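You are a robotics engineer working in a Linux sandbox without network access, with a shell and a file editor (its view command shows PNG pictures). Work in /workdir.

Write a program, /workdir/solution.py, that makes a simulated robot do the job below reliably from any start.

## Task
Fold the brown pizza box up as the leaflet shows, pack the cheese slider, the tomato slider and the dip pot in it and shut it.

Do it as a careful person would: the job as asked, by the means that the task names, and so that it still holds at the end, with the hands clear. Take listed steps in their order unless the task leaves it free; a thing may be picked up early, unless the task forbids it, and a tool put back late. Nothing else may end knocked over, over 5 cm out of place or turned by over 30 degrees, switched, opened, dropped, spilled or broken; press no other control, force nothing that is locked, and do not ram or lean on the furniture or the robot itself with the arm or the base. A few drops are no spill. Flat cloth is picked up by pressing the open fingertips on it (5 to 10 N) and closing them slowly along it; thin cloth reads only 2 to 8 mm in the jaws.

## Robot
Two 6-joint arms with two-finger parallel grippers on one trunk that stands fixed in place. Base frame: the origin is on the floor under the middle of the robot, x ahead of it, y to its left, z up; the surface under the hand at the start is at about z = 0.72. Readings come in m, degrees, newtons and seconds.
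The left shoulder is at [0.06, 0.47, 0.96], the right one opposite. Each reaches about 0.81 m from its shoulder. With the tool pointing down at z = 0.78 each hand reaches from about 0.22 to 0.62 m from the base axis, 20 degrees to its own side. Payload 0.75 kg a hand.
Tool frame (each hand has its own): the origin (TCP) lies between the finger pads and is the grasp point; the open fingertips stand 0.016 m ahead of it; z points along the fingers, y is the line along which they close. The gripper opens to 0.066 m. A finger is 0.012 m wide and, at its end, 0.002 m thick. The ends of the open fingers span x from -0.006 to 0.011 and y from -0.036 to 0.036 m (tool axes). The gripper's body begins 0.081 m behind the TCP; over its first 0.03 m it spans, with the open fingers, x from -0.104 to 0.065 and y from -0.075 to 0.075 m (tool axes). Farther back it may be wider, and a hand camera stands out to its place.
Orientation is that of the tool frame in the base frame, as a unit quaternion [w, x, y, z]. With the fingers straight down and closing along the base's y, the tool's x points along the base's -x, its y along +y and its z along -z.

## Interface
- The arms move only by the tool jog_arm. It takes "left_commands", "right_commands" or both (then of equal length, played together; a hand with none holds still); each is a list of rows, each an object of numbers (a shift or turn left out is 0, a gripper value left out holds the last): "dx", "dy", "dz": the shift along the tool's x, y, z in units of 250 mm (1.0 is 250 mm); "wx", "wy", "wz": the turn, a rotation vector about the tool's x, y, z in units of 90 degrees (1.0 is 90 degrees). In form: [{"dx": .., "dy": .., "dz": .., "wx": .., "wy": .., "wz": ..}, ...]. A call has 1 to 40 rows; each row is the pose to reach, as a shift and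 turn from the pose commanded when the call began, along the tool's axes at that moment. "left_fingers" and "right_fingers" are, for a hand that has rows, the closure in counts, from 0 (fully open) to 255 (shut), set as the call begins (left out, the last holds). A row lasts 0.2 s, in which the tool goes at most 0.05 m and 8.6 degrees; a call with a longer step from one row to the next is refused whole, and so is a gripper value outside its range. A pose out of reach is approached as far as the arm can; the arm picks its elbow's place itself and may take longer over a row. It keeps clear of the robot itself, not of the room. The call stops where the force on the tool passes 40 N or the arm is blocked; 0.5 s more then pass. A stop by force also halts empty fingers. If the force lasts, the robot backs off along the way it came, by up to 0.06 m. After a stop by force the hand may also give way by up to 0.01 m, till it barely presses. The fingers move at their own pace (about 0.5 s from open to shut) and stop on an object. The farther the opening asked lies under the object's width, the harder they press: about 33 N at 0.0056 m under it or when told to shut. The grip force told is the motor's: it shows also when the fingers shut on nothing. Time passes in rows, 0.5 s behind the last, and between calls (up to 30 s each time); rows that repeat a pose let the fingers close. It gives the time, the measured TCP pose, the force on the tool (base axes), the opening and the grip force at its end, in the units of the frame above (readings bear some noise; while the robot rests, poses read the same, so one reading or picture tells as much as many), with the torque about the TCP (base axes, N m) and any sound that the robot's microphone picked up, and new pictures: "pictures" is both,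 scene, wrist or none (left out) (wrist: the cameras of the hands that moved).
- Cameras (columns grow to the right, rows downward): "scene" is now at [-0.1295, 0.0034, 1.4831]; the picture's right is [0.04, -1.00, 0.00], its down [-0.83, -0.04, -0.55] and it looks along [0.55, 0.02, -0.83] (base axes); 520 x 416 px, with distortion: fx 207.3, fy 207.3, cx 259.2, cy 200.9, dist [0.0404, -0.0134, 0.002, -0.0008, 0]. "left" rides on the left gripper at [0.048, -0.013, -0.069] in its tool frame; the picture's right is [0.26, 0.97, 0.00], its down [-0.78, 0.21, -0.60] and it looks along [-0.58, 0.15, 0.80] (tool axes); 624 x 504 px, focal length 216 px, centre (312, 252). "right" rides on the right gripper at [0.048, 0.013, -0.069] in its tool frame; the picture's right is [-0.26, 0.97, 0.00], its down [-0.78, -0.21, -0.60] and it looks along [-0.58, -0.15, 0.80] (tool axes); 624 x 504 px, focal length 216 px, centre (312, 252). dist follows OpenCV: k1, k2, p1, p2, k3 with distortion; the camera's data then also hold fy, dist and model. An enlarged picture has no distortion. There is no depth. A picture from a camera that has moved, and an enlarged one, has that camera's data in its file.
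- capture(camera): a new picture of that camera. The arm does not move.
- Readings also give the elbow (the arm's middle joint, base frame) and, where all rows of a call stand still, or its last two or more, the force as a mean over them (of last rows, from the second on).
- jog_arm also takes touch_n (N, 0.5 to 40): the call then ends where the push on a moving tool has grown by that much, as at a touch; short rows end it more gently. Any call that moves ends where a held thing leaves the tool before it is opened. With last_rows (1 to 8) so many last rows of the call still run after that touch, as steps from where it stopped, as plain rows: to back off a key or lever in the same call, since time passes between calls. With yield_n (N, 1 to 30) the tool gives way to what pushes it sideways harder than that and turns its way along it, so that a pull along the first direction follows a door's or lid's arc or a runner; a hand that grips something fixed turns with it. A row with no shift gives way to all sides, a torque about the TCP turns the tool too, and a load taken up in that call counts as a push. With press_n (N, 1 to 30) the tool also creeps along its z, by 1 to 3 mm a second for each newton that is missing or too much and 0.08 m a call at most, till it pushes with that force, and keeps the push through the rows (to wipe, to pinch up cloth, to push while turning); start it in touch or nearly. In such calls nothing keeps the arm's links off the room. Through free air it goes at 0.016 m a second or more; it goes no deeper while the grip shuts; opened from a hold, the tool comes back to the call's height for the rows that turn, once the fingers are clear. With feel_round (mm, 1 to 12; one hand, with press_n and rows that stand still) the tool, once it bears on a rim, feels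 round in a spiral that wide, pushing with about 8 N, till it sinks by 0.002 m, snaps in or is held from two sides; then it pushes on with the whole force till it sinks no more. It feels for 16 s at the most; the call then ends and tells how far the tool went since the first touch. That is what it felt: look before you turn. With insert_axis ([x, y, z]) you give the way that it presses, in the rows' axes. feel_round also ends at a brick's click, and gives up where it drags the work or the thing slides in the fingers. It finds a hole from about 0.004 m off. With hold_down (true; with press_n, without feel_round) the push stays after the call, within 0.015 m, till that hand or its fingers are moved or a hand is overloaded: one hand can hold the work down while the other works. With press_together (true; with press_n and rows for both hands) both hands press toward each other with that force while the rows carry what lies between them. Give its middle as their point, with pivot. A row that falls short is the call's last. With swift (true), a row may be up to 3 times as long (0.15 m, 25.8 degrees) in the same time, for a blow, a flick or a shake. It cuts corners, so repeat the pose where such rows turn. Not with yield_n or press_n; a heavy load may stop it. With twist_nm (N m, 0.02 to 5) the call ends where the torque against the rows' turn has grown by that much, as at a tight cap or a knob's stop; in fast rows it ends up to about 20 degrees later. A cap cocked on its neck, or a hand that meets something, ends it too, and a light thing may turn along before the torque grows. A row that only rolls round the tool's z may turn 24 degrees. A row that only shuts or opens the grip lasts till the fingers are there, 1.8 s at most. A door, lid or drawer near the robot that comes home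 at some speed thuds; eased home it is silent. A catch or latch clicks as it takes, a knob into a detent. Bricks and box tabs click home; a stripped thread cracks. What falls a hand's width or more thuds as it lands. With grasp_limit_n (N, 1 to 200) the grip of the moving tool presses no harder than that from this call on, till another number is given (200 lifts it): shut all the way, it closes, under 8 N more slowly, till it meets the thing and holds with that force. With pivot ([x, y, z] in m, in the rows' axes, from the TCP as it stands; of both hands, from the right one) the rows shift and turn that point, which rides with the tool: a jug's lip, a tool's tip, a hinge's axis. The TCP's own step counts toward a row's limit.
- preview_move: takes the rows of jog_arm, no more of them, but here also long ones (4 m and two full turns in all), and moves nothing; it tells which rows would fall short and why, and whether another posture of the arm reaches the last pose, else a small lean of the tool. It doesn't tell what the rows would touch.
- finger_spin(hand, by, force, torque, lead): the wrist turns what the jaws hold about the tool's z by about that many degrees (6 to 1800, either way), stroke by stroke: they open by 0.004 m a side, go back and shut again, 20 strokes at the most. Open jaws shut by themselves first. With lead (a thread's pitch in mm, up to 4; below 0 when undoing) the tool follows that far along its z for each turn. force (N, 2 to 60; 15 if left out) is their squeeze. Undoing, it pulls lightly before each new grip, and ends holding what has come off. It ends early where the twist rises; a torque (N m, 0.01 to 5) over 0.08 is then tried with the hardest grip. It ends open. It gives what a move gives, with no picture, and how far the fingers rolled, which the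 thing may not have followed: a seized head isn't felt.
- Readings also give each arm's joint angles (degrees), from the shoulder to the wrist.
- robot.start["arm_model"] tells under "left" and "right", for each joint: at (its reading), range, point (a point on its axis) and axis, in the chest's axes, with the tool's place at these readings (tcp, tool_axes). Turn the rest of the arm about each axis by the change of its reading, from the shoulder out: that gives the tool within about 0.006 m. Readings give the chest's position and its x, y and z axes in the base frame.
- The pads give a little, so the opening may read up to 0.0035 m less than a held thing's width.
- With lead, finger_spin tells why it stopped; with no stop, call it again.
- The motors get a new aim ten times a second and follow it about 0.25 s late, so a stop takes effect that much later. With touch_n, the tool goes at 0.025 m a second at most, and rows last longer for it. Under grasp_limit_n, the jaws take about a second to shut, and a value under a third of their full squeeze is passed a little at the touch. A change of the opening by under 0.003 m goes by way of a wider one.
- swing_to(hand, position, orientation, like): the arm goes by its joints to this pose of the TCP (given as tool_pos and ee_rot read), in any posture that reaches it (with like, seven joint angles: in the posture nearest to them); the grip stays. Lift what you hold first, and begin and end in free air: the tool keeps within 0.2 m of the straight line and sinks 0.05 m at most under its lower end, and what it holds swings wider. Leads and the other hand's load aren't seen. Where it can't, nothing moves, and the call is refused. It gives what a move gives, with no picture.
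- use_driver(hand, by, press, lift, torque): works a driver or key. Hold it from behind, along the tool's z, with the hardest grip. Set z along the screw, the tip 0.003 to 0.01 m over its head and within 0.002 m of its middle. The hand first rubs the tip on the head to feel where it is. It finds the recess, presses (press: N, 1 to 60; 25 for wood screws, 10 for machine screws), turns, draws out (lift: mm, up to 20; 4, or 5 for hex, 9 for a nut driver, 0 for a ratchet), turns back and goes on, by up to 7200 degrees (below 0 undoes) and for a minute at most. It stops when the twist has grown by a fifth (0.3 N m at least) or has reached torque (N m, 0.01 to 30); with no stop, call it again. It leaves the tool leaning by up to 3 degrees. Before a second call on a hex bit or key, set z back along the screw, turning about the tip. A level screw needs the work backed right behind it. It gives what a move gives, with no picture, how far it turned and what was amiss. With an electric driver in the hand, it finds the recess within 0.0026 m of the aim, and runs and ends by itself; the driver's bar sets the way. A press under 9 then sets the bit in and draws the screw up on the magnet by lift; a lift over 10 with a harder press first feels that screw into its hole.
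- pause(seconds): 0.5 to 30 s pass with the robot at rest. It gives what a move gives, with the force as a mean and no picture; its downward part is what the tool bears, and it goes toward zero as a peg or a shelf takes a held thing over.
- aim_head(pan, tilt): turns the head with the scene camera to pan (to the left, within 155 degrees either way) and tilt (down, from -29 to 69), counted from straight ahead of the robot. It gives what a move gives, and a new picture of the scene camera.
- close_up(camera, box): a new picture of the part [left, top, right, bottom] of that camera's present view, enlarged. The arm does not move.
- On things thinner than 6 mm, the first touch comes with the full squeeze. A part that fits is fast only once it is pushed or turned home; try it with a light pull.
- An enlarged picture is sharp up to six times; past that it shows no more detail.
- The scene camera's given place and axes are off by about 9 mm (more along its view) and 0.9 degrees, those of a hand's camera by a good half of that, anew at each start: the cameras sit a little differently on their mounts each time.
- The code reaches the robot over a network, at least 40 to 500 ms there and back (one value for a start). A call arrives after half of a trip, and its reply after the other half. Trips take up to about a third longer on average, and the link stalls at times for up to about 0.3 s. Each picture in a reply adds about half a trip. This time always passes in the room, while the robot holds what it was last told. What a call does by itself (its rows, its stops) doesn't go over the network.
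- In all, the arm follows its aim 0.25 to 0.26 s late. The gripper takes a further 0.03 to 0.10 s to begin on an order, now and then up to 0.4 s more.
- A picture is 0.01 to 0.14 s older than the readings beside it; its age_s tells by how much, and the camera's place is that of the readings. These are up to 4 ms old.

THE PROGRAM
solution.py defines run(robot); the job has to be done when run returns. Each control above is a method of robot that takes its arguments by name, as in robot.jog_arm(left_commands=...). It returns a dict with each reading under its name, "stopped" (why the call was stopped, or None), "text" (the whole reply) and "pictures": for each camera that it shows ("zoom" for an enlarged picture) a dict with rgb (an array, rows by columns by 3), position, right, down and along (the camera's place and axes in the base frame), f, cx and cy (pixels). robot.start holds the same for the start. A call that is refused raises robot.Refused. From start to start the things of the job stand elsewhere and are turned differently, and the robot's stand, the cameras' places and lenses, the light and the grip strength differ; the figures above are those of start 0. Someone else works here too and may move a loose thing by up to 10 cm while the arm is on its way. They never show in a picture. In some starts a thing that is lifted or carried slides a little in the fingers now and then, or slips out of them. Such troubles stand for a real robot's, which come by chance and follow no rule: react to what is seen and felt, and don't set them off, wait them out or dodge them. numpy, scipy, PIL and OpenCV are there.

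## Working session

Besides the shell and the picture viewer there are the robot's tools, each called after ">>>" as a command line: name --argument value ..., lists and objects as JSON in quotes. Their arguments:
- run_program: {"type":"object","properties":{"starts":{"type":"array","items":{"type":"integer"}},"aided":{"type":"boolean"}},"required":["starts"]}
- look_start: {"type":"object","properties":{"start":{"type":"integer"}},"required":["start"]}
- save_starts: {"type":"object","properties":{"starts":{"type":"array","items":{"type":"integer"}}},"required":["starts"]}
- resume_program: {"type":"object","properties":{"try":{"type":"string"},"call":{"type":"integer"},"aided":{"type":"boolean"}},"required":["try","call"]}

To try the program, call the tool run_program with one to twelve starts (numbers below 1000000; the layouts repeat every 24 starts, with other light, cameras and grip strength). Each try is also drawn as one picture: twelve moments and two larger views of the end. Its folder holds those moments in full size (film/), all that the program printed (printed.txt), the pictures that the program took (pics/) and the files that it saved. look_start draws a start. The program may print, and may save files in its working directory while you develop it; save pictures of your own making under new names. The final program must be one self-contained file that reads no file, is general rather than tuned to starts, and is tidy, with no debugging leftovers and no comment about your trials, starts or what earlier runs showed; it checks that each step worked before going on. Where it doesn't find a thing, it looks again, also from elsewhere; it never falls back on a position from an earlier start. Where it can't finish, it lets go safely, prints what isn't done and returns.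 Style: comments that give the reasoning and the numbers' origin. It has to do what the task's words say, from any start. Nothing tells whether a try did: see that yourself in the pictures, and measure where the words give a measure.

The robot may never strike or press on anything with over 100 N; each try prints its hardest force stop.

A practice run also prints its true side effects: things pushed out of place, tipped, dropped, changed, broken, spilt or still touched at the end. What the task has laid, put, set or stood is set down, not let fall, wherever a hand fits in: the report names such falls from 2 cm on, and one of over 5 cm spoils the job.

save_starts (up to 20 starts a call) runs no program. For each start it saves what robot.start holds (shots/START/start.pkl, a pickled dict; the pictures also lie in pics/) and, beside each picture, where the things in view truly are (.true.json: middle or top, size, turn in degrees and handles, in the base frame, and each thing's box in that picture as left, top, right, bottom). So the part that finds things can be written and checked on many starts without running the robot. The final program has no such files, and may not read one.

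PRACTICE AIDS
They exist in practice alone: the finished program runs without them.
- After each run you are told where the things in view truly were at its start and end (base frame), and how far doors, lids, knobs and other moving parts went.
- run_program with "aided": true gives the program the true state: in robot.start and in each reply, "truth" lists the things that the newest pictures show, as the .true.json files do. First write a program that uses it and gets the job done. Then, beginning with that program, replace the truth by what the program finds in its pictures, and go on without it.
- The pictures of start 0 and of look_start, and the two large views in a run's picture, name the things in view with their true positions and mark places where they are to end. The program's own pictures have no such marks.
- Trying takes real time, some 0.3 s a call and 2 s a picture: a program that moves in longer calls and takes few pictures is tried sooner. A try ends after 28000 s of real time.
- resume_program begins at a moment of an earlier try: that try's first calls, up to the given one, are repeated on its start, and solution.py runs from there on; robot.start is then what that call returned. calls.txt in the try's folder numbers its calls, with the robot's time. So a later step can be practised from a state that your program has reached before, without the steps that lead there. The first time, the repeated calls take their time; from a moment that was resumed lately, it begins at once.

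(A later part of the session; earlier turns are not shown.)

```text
truly, at the start (base frame, m): brown pizza box middle [0.288, -0.219, 0.721], turned 149.0 degrees; cheese slider middle [0.539, 0.097, 0.745], turned 143.0 degrees; brown pizza box inside top [0.287, -0.221, 0.723], turned 149.0 degrees; tomato slider middle [0.487, 0.027, 0.745], turned -177.0 degrees; dip pot middle [0.592, 0.168, 0.738], turned 143.0 degrees; brown pizza box front wall middle [0.35, -0.118, 0.721], turned to -0.0 degrees (shut 90.0, open 0.0); brown pizza box wall top middle [0.366, -0.091, 0.721], turned to -0.0 degrees (shut 90.0, open 0.0); brown pizza box right side middle [0.182, -0.155, 0.721], turned to 0.0 degrees (shut 90.0, open 0.0); brown pizza box inner wall middle [0.382, -0.065, 0.721], turned to -0.0 degrees (shut 90.0, open 0.0); brown pizza box right front ear middle [0.243, -0.055, 0.721], turned to -0.0 degrees (shut 90.0, open 0.0); brown pizza box left side middle [0.394, -0.284, 0.721], turned to 0.0 degrees (shut 90.0, open 0.0); brown pizza box left front ear middle [0.455, -0.184, 0.721], turned to -0.0 degrees (shut 90.0, open 0.0); brown pizza box back wall middle [0.226, -0.321, 0.721], turned to -0.0 degrees (shut 90.0, open 0.0); order tray middle [0.539, 0.097, 0.724], turned 143.0 degrees; brown pizza box left back ear middle [0.333, -0.384, 0.721], turned to 0.0 degrees (shut 90.0, open 0.0); pizza box leaflet middle [0.407, -0.51, 0.853], turned -131.0 degrees
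truly, at the end (base frame, m): brown pizza box middle [0.352, -0.109, 0.721], turned 155.0 degrees; brown pizza box inside top [0.352, -0.111, 0.723], turned 155.0 degrees; pizza box leaflet middle [0.411, -0.514, 0.853], turned -132.0 degrees; brown pizza box back wall middle [0.314, -0.194, 0.749], turned to 87.8 degrees (shut 90.0, open 0.0); brown pizza box right back ear middle [0.254, -0.162, 0.749], turned to 89.5 degrees (shut 90.0, open 0.0); brown pizza box lid middle [0.349, -0.116, 0.773], turned to 94.3 degrees (shut 90.0, open 0.0); brown pizza box left lid wing middle [0.433, -0.151, 0.752], turned to 94.1 degrees (shut 90.0, open 0.0); brown pizza box left side middle [0.44, -0.15, 0.749], turned to 89.7 degrees (shut 90.0, open 0.0); brown pizza box right lid wing middle [0.268, -0.076, 0.752], turned to 93.8 degrees (shut 90.0, open 0.0); brown pizza box right side middle [0.265, -0.069, 0.749], turned to 89.8 degrees (shut 90.0, open 0.0)
truly, parts that move: brown pizza box front wall turns from 90 (shut) to 0 (open) degrees: -0 at the start, -1.1 to 90.6 on the way, 89.5 at the end; brown pizza box wall top turns from 90 (shut) to 0 (open) degrees: -0 at the start, -0.5 to 97.5 on the way, 81.9 at the end; brown pizza box right side turns from 90 (shut) to 0 (open) degrees: 0 at the start, 0 to 147.8 on the way, 89.8 at the end; brown pizza box inner wall turns from 90 (shut) to 0 (open) degrees: -0 at the start, -0.1 to 109.8 on the way, 97.2 at the end; brown pizza box right front ear turns from 90 (shut) to 0 (open) degrees: -0 at the start, -31.7 to 155.3 on the way, 89.6 at the end; brown pizza box left side turns from 90 (shut) to 0 (open) degrees: 0 at the start, 0 to 144.6 on the way, 89.7 at the end; brown pizza box left front ear turns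 from 90 (shut) to 0 (open) degrees: -0 at the start, -18.8 to 154.6 on the way, 89.6 at the end; brown pizza box back wall turns from 90 (shut) to 0 (open) degrees: -0 at the start, -0.9 to 90.5 on the way, 87.8 at the end

start 236: the program ran to its end; ended at 1389 s after 614 calls; force stops 1, the hardest at 40 N; side effects: none; picture: runs/061_start236/film.png
truly, at the start (base frame, m): brown pizza box middle [0.327, -0.247, 0.721], turned 114.0 degrees; cheese slider middle [0.594, 0.038, 0.745], turned -45.0 degrees; brown pizza box inside top [0.325, -0.247, 0.723], turned 114.0 degrees; tomato slider middle [0.656, 0.101, 0.745], turned -5.0 degrees; dip pot middle [0.532, -0.024, 0.738], turned -45.0 degrees; brown pizza box front wall middle [0.436, -0.199, 0.721], turned to -0.0 degrees (shut 90.0, open 0.0); brown pizza box wall top middle [0.464, -0.186, 0.721], turned to -0.0 degrees (shut 90.0, open 0.0); brown pizza box left side middle [0.377, -0.36, 0.721], turned to 0.0 degrees (shut 90.0, open 0.0); brown pizza box left front ear middle [0.484, -0.313, 0.721], turned to -0.0 degrees (shut 90.0, open 0.0); brown pizza box inner wall middle [0.492, -0.174, 0.721], turned to -0.0 degrees (shut 90.0, open 0.0); brown pizza box right side middle [0.276, -0.133, 0.721], turned to 0.0 degrees (shut 90.0, open 0.0); brown pizza box right front ear middle [0.384, -0.086, 0.721], turned to -0.0 degrees (shut 90.0, open 0.0); brown pizza box back wall middle [0.217, -0.295, 0.721], turned to -0.0 degrees (shut 90.0, open 0.0); brown pizza box left back ear middle [0.269, -0.408, 0.721], turned to 0.0 degrees (shut 90.0, open 0.0); pizza box leaflet middle [0.449, -0.538, 0.853], turned -141.0 degrees; brown pizza box lid middle [0.113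, -0.341, 0.721], turned to 0.0 degrees (shut 90.0, open 0.0)
truly, at the end (base frame, m): brown pizza box middle [0.363, -0.105, 0.721], turned 156.0 degrees; brown pizza box inside top [0.363, -0.107, 0.723], turned 156.0 degrees; pizza box leaflet middle [0.449, -0.538, 0.853], turned -141.0 degrees; brown pizza box back wall middle [0.326, -0.19, 0.749], turned to 87.8 degrees (shut 90.0, open 0.0); brown pizza box right back ear middle [0.266, -0.159, 0.749], turned to 89.5 degrees (shut 90.0, open 0.0); brown pizza box lid middle [0.361, -0.112, 0.774], turned to 93.7 degrees (shut 90.0, open 0.0); brown pizza box left lid wing middle [0.445, -0.145, 0.753], turned to 93.1 degrees (shut 90.0, open 0.0); brown pizza box left side middle [0.452, -0.144, 0.749], turned to 89.9 degrees (shut 90.0, open 0.0); brown pizza box right lid wing middle [0.279, -0.072, 0.753], turned to 93.8 degrees (shut 90.0, open 0.0); brown pizza box right side middle [0.275, -0.066, 0.749], turned to 90.1 degrees (shut 90.0, open 0.0)
truly, parts that move: brown pizza box front wall turns from 90 (shut) to 0 (open) degrees: -0 at the start, -1.1 to 90.7 on the way, 89.6 at the end; brown pizza box wall top turns from 90 (shut) to 0 (open) degrees: -0 at the start, -0.5 to 98.4 on the way, 81.4 at the end; brown pizza box left side turns from 90 (shut) to 0 (open) degrees: 0 at the start, 0 to 145.9 on the way, 89.9 at the end; brown pizza box left front ear turns from 90 (shut) to 0 (open) degrees: -0 at the start, -26.6 to 155.3 on the way, 89.6 at the end; brown pizza box inner wall turns from 90 (shut) to 0 (open) degrees: -0 at the start, -0 to 109.5 on the way, 97.8 at the end; brown pizza box right side turns from 90 (shut) to 0 (open) degrees: 0 at the start, -0.1 to 147.3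 on the way, 90.1 at the end; brown pizza box right front ear turns from 90 (shut) to 0 (open) degrees: -0 at the start, -29.4 to 155.7 on the way, 89.6 at the end; brown pizza box back wall turns from 90 (shut) to 0 (open) degrees: -0 at the start, -0.3 to 90.5 on the way, 87.8 at the end

start 238: the program ran to its end; ended at 1509 s after 683 calls; force stops 0; side effects: none; picture: runs/061_start238/film.png
truly, at the start (base frame, m): brown pizza box middle [0.286, -0.218, 0.721], turned 132.0 degrees; cheese slider middle [0.5, 0.097, 0.745], turned -84.0 degrees; brown pizza box inside top [0.285, -0.219, 0.723], turned 132.0 degrees; tomato slider middle [0.588, 0.107, 0.745], turned -44.0 degrees; dip pot middle [0.413, 0.088, 0.738], turned -84.0 degrees; brown pizza box right front ear middle [0.289, -0.047, 0.721], turned to -0.0 degrees (shut 90.0, open 0.0); order tray middle [0.5, 0.097, 0.724], turned -84.0 degrees; brown pizza box left front ear middle [0.456, -0.23, 0.721], turned to -0.0 degrees (shut 90.0, open 0.0); brown pizza box left side middle [0.37, -0.309, 0.721], turned to 0.0 degrees (shut 90.0, open 0.0); brown pizza box inner wall middle [0.419, -0.096, 0.721], turned to -0.0 degrees (shut 90.0, open 0.0); brown pizza box front wall middle [0.374, -0.137, 0.721], turned to -0.0 degrees (shut 90.0, open 0.0); brown pizza box wall top middle [0.397, -0.116, 0.721], turned to -0.0 degrees (shut 90.0, open 0.0); pizza box leaflet middle [0.442, -0.527, 0.853], turned -143.0 degrees; brown pizza box left back ear middle [0.283, -0.388, 0.721], turned to 0.0 degrees (shut 90.0, open 0.0); brown pizza box right side middle [0.202, -0.126, 0.721], turned to 0.0 degrees (shut 90.0, open 0.0); yellow t-shirt middle [0.675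, -0.29, 0.764], its own corners (two of the hem, then the upper outer ends) [[0.614, -0.362, 0.723], [0.669, -0.269, 0.722], [0.708, -0.438, 0.732], [0.584, -0.296, 0.721]], the middle of its top edge [0.775, -0.235, 0.724], 12% lying open
truly, at the end (base frame, m): brown pizza box middle [0.367, -0.093, 0.721], turned 158.0 degrees; brown pizza box inside top [0.367, -0.095, 0.723], turned 158.0 degrees; pizza box leaflet middle [0.442, -0.527, 0.853], turned -143.0 degrees; brown pizza box back wall middle [0.332, -0.178, 0.749], turned to 89.5 degrees (shut 90.0, open 0.0); brown pizza box right back ear middle [0.272, -0.149, 0.749], turned to 89.6 degrees (shut 90.0, open 0.0); brown pizza box lid middle [0.365, -0.098, 0.775], turned to 91.6 degrees (shut 90.0, open 0.0); brown pizza box left lid wing middle [0.45, -0.13, 0.753], turned to 93.7 degrees (shut 90.0, open 0.0); brown pizza box left side middle [0.457, -0.13, 0.749], turned to 89.4 degrees (shut 90.0, open 0.0); brown pizza box right lid wing middle [0.283, -0.061, 0.753], turned to 94.7 degrees (shut 90.0, open 0.0); brown pizza box right side middle [0.278, -0.056, 0.749], turned to 90.2 degrees (shut 90.0, open 0.0); tool head leaflet middle [0.481, -0.554, 1.493], turned -135.0 degrees
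truly, parts that move: brown pizza box right front ear turns from 90 (shut) to 0 (open) degrees: -0 at the start, -31.5 to 155.9 on the way, 89.6 at the end; brown pizza box left front ear turns from 90 (shut) to 0 (open) degrees: -0 at the start, -18.8 to 155.3 on the way, 89.6 at the end; brown pizza box left side turns from 90 (shut) to 0 (open) degrees: 0 at the start, 0 to 143.1 on the way, 89.4 at the end; brown pizza box inner wall turns from 90 (shut) to 0 (open) degrees: -0 at the start, -0 to 110.1 on the way, 99 at the end; brown pizza box front wall turns from 90 (shut) to 0 (open) degrees: -0 at the start, -1.9 to 91.6 on the way, 89.6 at the end; brown pizza box wall top turns from 90 (shut) to 0 (open) degrees: -0 at the start, -0.4 to 97.4 on the way, 80.1 at the end; brown pizza box left back ear turns from 90 (shut) to 0 (open) degrees: 0 at the start, -18.8 to 156.9 on the way, 89.6 at the end; brown pizza box right side turns from 90 (shut) to 0 (open) degrees: 0 at the start, 0 to 147.7 on the way, 90.2 at the end
```

```bash
cd /workdir/runs; echo == 256; grep -v -E " tip \[|STATE" 061_start256/log.txt | cut -c1-175 | sed -n 1,62p
```

```text
== 256
39 calibration 0.8801955990220048
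39 cal [423 -195 39] off truth [-3.   2.3 -0.2] leaflet [1 2 -0] offsets [0 -0 0 -1 1 -0] [0 1 -1 1 1 3]
40    survey ['[-2 -3]', '[-2 -5]', '[-2 -12]'] [] tray ('[-2 -2]', 0)
40 STEP fold the side-
40 team apart 157: l 25 at [120 130] z [12 -43] | r 29 at [-120 -130] z [-28 -5]
56    L [0.82] [326 -193 44] b  | err [ 1.2 -0.5  0.1] 
56 team apart 204: l 30 at [120 130] z [8 -11] | r 31 at [-120 -130] z [-10 -3]
71    L [0.87] [315 -190 45] b  | err [0.7 0.8 0.3] 
71 team apart 48: r 31 at [-0 -140] z [-28 25] | l 26 at [20 59] z [-20 -48]
79 miss Trouble on the way to fold the side-: the edge slipped off the finger
86    L [0.83] [314 -190 45] b  | err [0.9 0.4 0. ] 
86 team apart 41: r 29 at [-0 -140] z [31 25] | l 25 at [20 59] z [-46 -42]
109    L [0.75] [314 -190 45] b BE-=-9 FE-=-9 S-=86 | err [1.2 0.2 0.5] S-+3
109 STEP fold the side+
109 hold 29 right
122    L [0.78] [364 -216 42] b  | err [1.  0.5 0.4] 
122 team apart 34: l 18 at [35 141] z [-32 -34] | r 29 at [35 -44] z [13 6]
131 miss Trouble on the way to fold the side+: the edge slipped off the finger
138    L [0.89] [364 -214 41] b S+=16 | err [ 1.3 -0.1  0.2] S+-4 BE++4 S-+3
138 team apart 38: l 21 at [35 141] z [-29 -29] | r 29 at [-10 -23] z [13 6]
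156    L BAD [0.68] [365 -215 40] b BE+=-13 FE+=-13 S+=87 | err [ 1.2 -0.2  0.2] S+-8 FE++4 BE++15 S-+3
156 team apart 32: l 18 at [35 141] z [-28 -36] | r 31 at [80 -43] z [4 1]
174    L BAD [0.79] [366 -218 41] b BE+=-34 FE+=-34 S+=93 | err [1.7 0.2 0.2] S+-3 FE++36 BE++11 S-+3
174 hold 30 right
188    L BAD [0.77] [383 -209 45] b S+=90 | err [1.4 0.8 0. ] FE++35
193    L BAD [0.63] [383 -209 45] b  | err [1.8 0.3 0.1] FE++35 BE++12 BE-+3
193 STEP fold the back ear+
193 team apart 69: r 16 at [-126 110] z [10 -9] | l 26 at [193 68] z [2 -47]
212    L BAD [0.78] [384 -208 45] b BE+=87 S+=88 | err [0.7 0.  0.3] FE++36
212 STEP fold the front ear+
212 hold 30 right
225    L BAD [0.69] [320 -159 47] b  | err [ 1.8 -1.   0.3] FE++36 S-+3
225 team apart 36: l 26 at [130 95] z [-19 -14] | r 29 at [-40 -40] z [-6 15]
233 miss Trouble on the way to fold the front ear+: the jaws shut on nothing
241    L BAD [0.72] [320 -159 47] b  | err [ 1.6 -0.3  0.1] FE++128 S-+3
241 STEP fold the front ear-
241 team apart 42: r 25 at [127 -103] z [0 5] | l 30 at [193 82] z [11 -25]
260    L BAD [0.69] [326 -162 48] b FE-=85 | err [0.9 1.3 0.1] S++3 FE++127
260 STEP fold the back ear-
260 hold 29 right
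273    L BAD [0.71] [315 -158 47] b  | err [0.5 0.3 0.5] FE++127 BE-+3
273 team apart 113: r 31 at [-127 -102] z [-0 5] | l 30 at [178 68] z [-4 -20]
292    L BAD [0.64] [316 -159 47] b BE-=86 | err [ 1.1 -0.2  0.6] FE++127 S-+3
292 STEP fold the front wall until both tabs click
292 hold 31 right
305    L BAD [0.65] [311 -175 47] b  | err [1.5 0.4 0.2] FE++127
305 team apart 31: l 19 at [194 52] z [-25 -36] | r 28 at [-58 32] z [-18 13]
322    L BAD [0.78] [311 -175 47] b FE-=90 FW=51 IW=10 S+=83 WT=14 | err [0.2 0.5 0.5] FE++125
322 team apart 40: l 26 at [183 50] z [-6 -37] | r 29 at [-60 20] z [1 17]
358    L BAD [0.81] [310 -174 47] b FE+=-53 FW=90 IW=103 S+=80 S-=91 WT=76 | err [0.4 0.7 0.4] FE++144 BE-+3
358 hold 31 right
374    L BAD [0.82] [313 -169 48] b dz 5 FE+=-43 S+=76 | err [ 1.2  0.4 -0. ] FE++134
374 hold 31 right
390    L BAD [0.76] [316 -167 48] b dz 5  | err [1.4 0.2 0.3] FE++133
390 hold 31 right
406    L BAD [0.88] [318 -164 48] b dz 5 FE+=-41 | err [ 1.8 -0.2  0.1] S+-3 FE++130
406 hold 31 right
422    L BAD [0.84] [320 -161 48] b dz 5 IW=101 WT=78 | err [ 2.2 -0.   0.1] FE++130
422 hold 31 right
438    L BAD [0.71] [322 -159 48] b dz 5  | err [0.4 1.2 0.3] FE++128
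438 hold 30 right
454    L BAD [0.73] [324 -155 48] b dz 5  | err [0.8 0.4 0.5] FE++128
```

```bash
cd /workdir/runs; for s in 242 243 245 252 253 255; do echo == $s; grep -v -E " tip \[|STATE|team|hold " 061_start$s/log.txt | grep -A7 -E "TIPPING" | cut -c1-190; done; echo; grep -v -E " tip \[|STATE" 061_start252/log.txt | grep -A30 "STEP shut" | cut -c1-190
```

```text
== 242
455 TIPPING 8
468    L [0.24, 0.24, 0.19, 0.86, 0.86, 0.83, 0.86, 0.49, 0.49, 0.44, 0.44, 0.32, 0.32] [515 -7 45] b dz 3 BW=22 F=64 L=-3 | err [-0.3 -1.3 -0.3] FE-+3
468 miss The box has rocked forward off its lid.
468 STEP fold the back wall
473    L [0.79, 0.22] [515 -8 45] b  | err [-0.3 -0.9 -0.1] S++3 top-3
478    L [0.82, 0.31] [515 -8 45] b  | err [-0.4 -1.  -0.1] S++3 W+-3
483    L [0.83, 0.33] [515 -8 45] b  | err [-0.5 -1.1 -0. ] S++4 W+-3
488    L [0.82, 0.29] [515 -8 45] b  | err [-0.2 -1.2 -0.1] S++3 W+-3
== 243
343 TIPPING 8
356    L [0.19, 0.19, 0.19, 0.82, 0.82, 0.82, 0.82, 0.73, 0.47, 0.33, 0.4, 0.23, 0.23] [510 -2 41] b dz 24 BW=31 W-=94 | err [-5.8  0.4 -0.6] BW+6 S++4 W--3
356 miss The box has rocked forward off its lid.
356 STEP fold the back wall
371    L [0.83, 0.39, 0.39, 0.82] [517 -6 46] l dz 8  | err [-0.5  0.8 -0.2] W--5
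371 STEP fold the wing+
395    L [0.75] [522 -6 45] l BW=36 W+=83 | err [-0.6 -1.2 -0.2] W--4
395 STEP fold the flap
== 245
435 TIPPING 8
448    L [0.3, 0.25, 0.24, 0.88, 0.88, 0.85, 0.85, 0.33, 0.65, 0.27, 0.46, 0.35, 0.27] [511 -12 47] b W-=94 | err [ 2.  -1.4 -0.2] FE+-6 W--6
448 miss The box has rocked forward off its lid.
448 STEP fold the back wall
463    L [0.69, 0.2, 0.25, 0.71] [514 -3 46] l  | err [ 0.9 -1.4 -0.1] FE+-5 FE-+3
463 STEP fold the wing+
487    L [0.84] [526 -10 43] l W+=80 | err [ 2.4 -1.9  0.1] FE+-5 W+-3 FE-+3
487 STEP fold the flap
== 252
392 TIPPING 25
405    L [0.28, 0.3, 0.39, 0.21, 0.21, 0.21, 0.84, 0.86, 0.86, 0.84, 0.84, 0.84, 0.84] [527 -5 44] b dz 4 BW=33 W+=82 | err [-1.9  1.  -0.4] FE+-3 W--4
405 miss The box has rocked forward off its lid.
405 STEP fold the back wall
420    L [0.82, 0.29, 0.39, 0.82] [519 -2 46] l  | err [-1.6  1.6  0.1] FE+-3 FE-+3
420 STEP fold the flap
442    L [0.9] [523 0 47] l BW=31 F=14 W+=74 | err [-2.3  1.6 -0. ] FE+-3 W+-3 FE-+3
460    L [0.88] [523 1 47] l F=66 | err [-2.1 -0.2 -0.1] FE+-3 W+-3 FE-+3
== 253
455 TIPPING 13
468    L [0.3, 0.21, 0.2, 0.38, 0.4, 0.79, 0.86, 0.86, 0.86, 0.87, 0.87, 0.41, 0.58] [512 -9 46] b BW=29 F=66 L=-2 | err [-3.4  0.2  0.1] BW+3 L-3
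468 miss The box has rocked forward off its lid.
468 STEP fold the back wall
483    L [0.86, 0.28, 0.34, 0.89] [522 -4 46] l  | err [-1.4 -0.9 -0.1] 
483 STEP fold the wing+
501    L [0.85] [522 -3 46] l BW=36 W+=95 | err [-2.1 -0.5  0.1] 
501 STEP put the box on its base
== 255
442 TIPPING 8
455    L BAD [0.19, 0.23, 0.21, 0.78, 0.79, 0.75, 0.75, 0.62, 0.6, 0.38, 0.24, 0.17, 0.17] [512 -8 45] b BW=32 W-=95 | err [-2.7  1.5  0. ] L+3 W--10 top-3
455 miss The box has rocked forward off its lid.
455 STEP fold the back wall
470    L [0.85, 0.2, 0.16, 0.85] [520 -6 46] l BW=36 | err [-2.9 -0.3 -0.1] FE--3 W--4
470 STEP fold the wing+
479 miss Trouble on the way to fold the wing+: the edge slipped off the finger
486    L [0.78] [526 -13 45] l W+=10 | err [-0.8 -0.2 -0.7] FE--3 W--6

550 STEP shut the lid
550 team apart 29: r 21 at [-253 -30] z [-17 6] | l 17 at [90 86] z [-18 -31]
576    L BAD [0.67] [360 -125 67] b F=28 IW=93 L=54 WT=87 | err [ 0.8  1.3 -0.2] L+10 F+76 FE+-3 FE-+3
576 team apart 30: r 29 at [-21 -30] z [-17 15] | l 19 at [90 80] z [-10 -37]
601    L BAD [0.84] [346 -156 67] b dz 65 L=50 | err [16.  33.5  0. ] L+31 F+80 FE+-3 FE-+3
603 DONE
603 END t=1429 cpu 152
```

```bash
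cd /workdir/runs; grep -v -E "STATE" 061_start247/log.txt | grep -v " tip \[" | cut -c1-165 | awk '$1>=195' | sed -n 1,48p; echo; grep -v STATE 061_start252/log.txt | awk '$1>=550 && $1<=576' | cut -c1-150
```

```text
200    L [0.85] [382 -247 41] b BE+=86 | err [ 0.4 -0.6  0.2] 
200 STEP fold the front ear+
200 hold 28 right
214    L [0.8] [318 -201 45] b  | err [ 0.8  0.1 -0.1] 
214 team apart 32: l 24 at [129 111] z [-19 -14] | r 29 at [-40 -40] z [5 -2]
233    L [0.88] [318 -200 45] b FE+=86 S+=83 | err [ 0.8 -0.2 -0. ] 
233 STEP fold the front ear-
233 team apart 63: r 23 at [132 -103] z [-37 21] | l 29 at [178 82] z [-18 -30]
252    L [0.85] [322 -202 46] b FE-=87 | err [0.3 0.2 0.2] 
252 STEP fold the back ear-
252 team apart 148: r 31 at [-127 -102] z [-0 5] | l 29 at [178 82] z [1 -35]
271    L [0.79] [322 -202 46] b BE-=88 | err [0.2 0.5 0.2] 
271 STEP fold the front wall until both tabs click
271 hold 31 right
284    L [0.77] [315 -202 50] b  | err [0.5 0.6 0.1] 
284 team apart 28: l 22 at [194 82] z [-29 -29] | r 29 at [-39 62] z [-9 29]
301    L [0.75] [315 -202 50] b FE+=94 FE-=93 FW=52 WT=2 | err [-0.2 -0.4  0.2] FE+-5
301 team apart 32: l 22 at [200 50] z [-6 -37] | r 29 at [-45 -20] z [1 -4]
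325 | stopped in row 3 (left hand): the force on the tool passed its limit at 40 N (the readings are from after the stop); the commanded pose is now the measured one
325 miss Trouble on the way to fold the front wall until both tabs click: stopped in row 3 (left hand): the force on the tool passed its limit at 40 N (the readings 
337    L BAD [0.54, 0.49, 0.66] [313 -206 50] b BE+=93 FW=68 S+=68 S-=67 WT=13 | err [-0.2 -1.8  0.1] S++12 FE+-4 BE+-8 S-+4
337 team apart 37: l 23 at [162 50] z [-6 -41] | r 29 at [-45 -20] z [-2 -1]
376    L BAD [0.7] [313 -206 50] b BE+=101 S+=57 WT=15 | err [-0.7 -0.6  0.3] S++24 FE+-3 BE+-15
376 team apart 31: l 23 at [158 50] z [-6 -41] | r 30 at [-60 -0] z [-5 -1]
416    L BAD [0.71] [313 -207 50] b BE+=93 S+=69 | err [-0.3 -0.2 -0. ] S++14 BE+-8
416 team apart 51: l 23 at [159 50] z [-7 -31] | r 27 at [-30 -40] z [8 16]
457    L BAD [0.69] [313 -207 50] b  | err [-0.4 -0.5  0.1] S++16 BE+-8
457 team apart 36: l 23 at [158 50] z [-7 -31] | r 28 at [-45 -0] z [7 22]
495    L BAD [0.74] [313 -207 50] b WT=19 | err [-1.  -0.8  0.2] S++19 BE+-8
495 team apart 46: l 24 at [155 50] z [-7 -31] | r 27 at [-60 -40] z [-7 -7]
534    L BAD [0.67] [314 -206 51] b  | err [-0.7 -0.7  0. ] S++19 BE+-8
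534 team apart 29: l 22 at [153 50] z [-6 -37] | r 30 at [-60 -20] z [-6 -3]
570    L BAD [0.56, 0.56, 0.57] [314 -207 51] b FE+=96 FW=73 S+=61 S-=57 WT=23 | err [-0.3 -1.5  0.2] FW-11 S++25 BE+-6 S-+5 top+10
570 team apart 32: l 23 at [142 50] z [-7 -31] | r 30 at [-60 0] z [-2 4]
608    L BAD [0.51, 0.51, 0.65] [314 -207 51] b  | err [-1.2 -1.5  0.3] FW-3 S++25 FE+-4 BE+-8 S-+3
608 team apart 41: l 23 at [141 50] z [-7 -31] | r 30 at [-60 -20] z [-12 11]
634 | left hand out of reach, approached as far as the arm can: row 1 (row 1: the arm can't take that pose from this posture; short by 0.0 m and 4.0 degrees)
634 miss Trouble on the way to fold the front wall until both tabs click: the left hand fell short
641    L BAD [0.44, 0.44, 0.61] [315 -206 51] b BE+=104 FE+=101 FE-=100 S+=49 WT=56 | err [-1.9 -1.9  0.2] S++37 FE+-9 BE+-18 FE--7 BE-+3 top+5
641 team apart 31: l 22 at [111 57] z [-7 -34] | r 27 at [-45 -20] z [7 -10]
662 | stopped in row 2 (left hand): the force on the tool passed its limit at 40 N (the readings are from after the stop); the commanded pose is now the measured one
662 miss Trouble on the way to fold the front wall until both tabs click: stopped in row 2 (left hand): the force on the tool passed its limit at 40 N (the readings 
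669    L BAD [0.71] [315 -206 51] b BE+=93 S+=73 S-=72 | err [-2.9 -1.2  0.4] S++13 FE+-8 BE+-7 S--8 FE--4 BE-+4 top+3
669 team apart 42: l 22 at [110 57] z [-7 -34] | r 28 at [-45 -20] z [9 8]
690 | stopped in row 3 (left hand): the force on the tool passed its limit at 40 N (the readings are from after the stop); the commanded pose is now the measured one
690 miss Trouble on the way to fold the front wall until both tabs click: stopped in row 3 (left hand): the force on the tool passed its limit at 40 N (the readings 
697    L [0.83] [315 -206 51] b S+=78 | err [-2.  -0.1  0.2] FE+-8 FE--3 top+4
697 team apart 30: l 22 at [109 58] z [-6 -41] | r 30 at [-60 20] z [-3 15]

550    survey ['[-2 0]', '[-2 1]', '[-1 -9]'] ['[42 22]', '[0 -54]', '[-46 17]'] tray ('[-8 -4]', 2)
550 STEP shut the lid
550 team apart 29: r 21 at [-253 -30] z [-17 6] | l 17 at [90 86] z [-18 -31]
554    l tip [94 87 56] err [4 1 -4] ff [0 0 -16] F [-3 -2 9] gap 0.0 grip 25.8
559    r tip [64 -30 146] err [-2 -0 -7] ff [1 -0 -1] F [-9 4 -1] gap 66.1 grip 0.0
560    r tip [60 -30 131] err [-1 -0 1] ff [1 0 -1] F [7 -3 4] gap 66.1 grip 0.1
561    r tip [50 -31 108] err [-3 -1 -4] ff [-0 0 -1] F [2 0 3] gap 66.1 grip 0.0
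562    r tip [41 -34 98] err [-7 -4 -6] ff [-2 -0 -1] F [-7 3 0] gap 61.9 grip 0.5
563    r tip [35 -36 93] err [-9 -6 -6] ff [-4 -0 -1] F [-8 3 1] gap 57.0 grip 0.1
564    r tip [30 -37 90] err [-12 -7 -6] ff [-5 -0 -1] F [-8 3 2] gap 52.5 grip 0.6
565    r tip [37 -37 80] err [-10 -7 -8] ff [-6 -0 -1] F [-2 1 2] gap 52.2 grip 0.3
566    r tip [38 -41 69] err [-12 -11 -8] ff [-6 -0 -1] F [9 -3 -0] gap 54.2 grip 0.3
567    r tip [44 -39 72] err [-6 -9 -6] ff [0 0 -1] F [9 -5 -1] gap 66.1 grip 0.2
569    r tip [53 -34 59] err [-7 -4 1] ff [0 0 -10] F [-5 2 18] gap 66.1 grip 0.2
571    r tip [56 -35 103] err [-4 -5 -7] ff [0 0 0] F [1 -0 -3] gap 66.1 grip 0.0
576    L BAD [0.67] [360 -125 67] b F=28 IW=93 L=54 WT=87 | err [ 0.8  1.3 -0.2] L+10 F+76 FE+-3 FE-+3
576 team apart 30: r 29 at [-21 -30] z [-17 15] | l 19 at [90 80] z [-10 -37]
```

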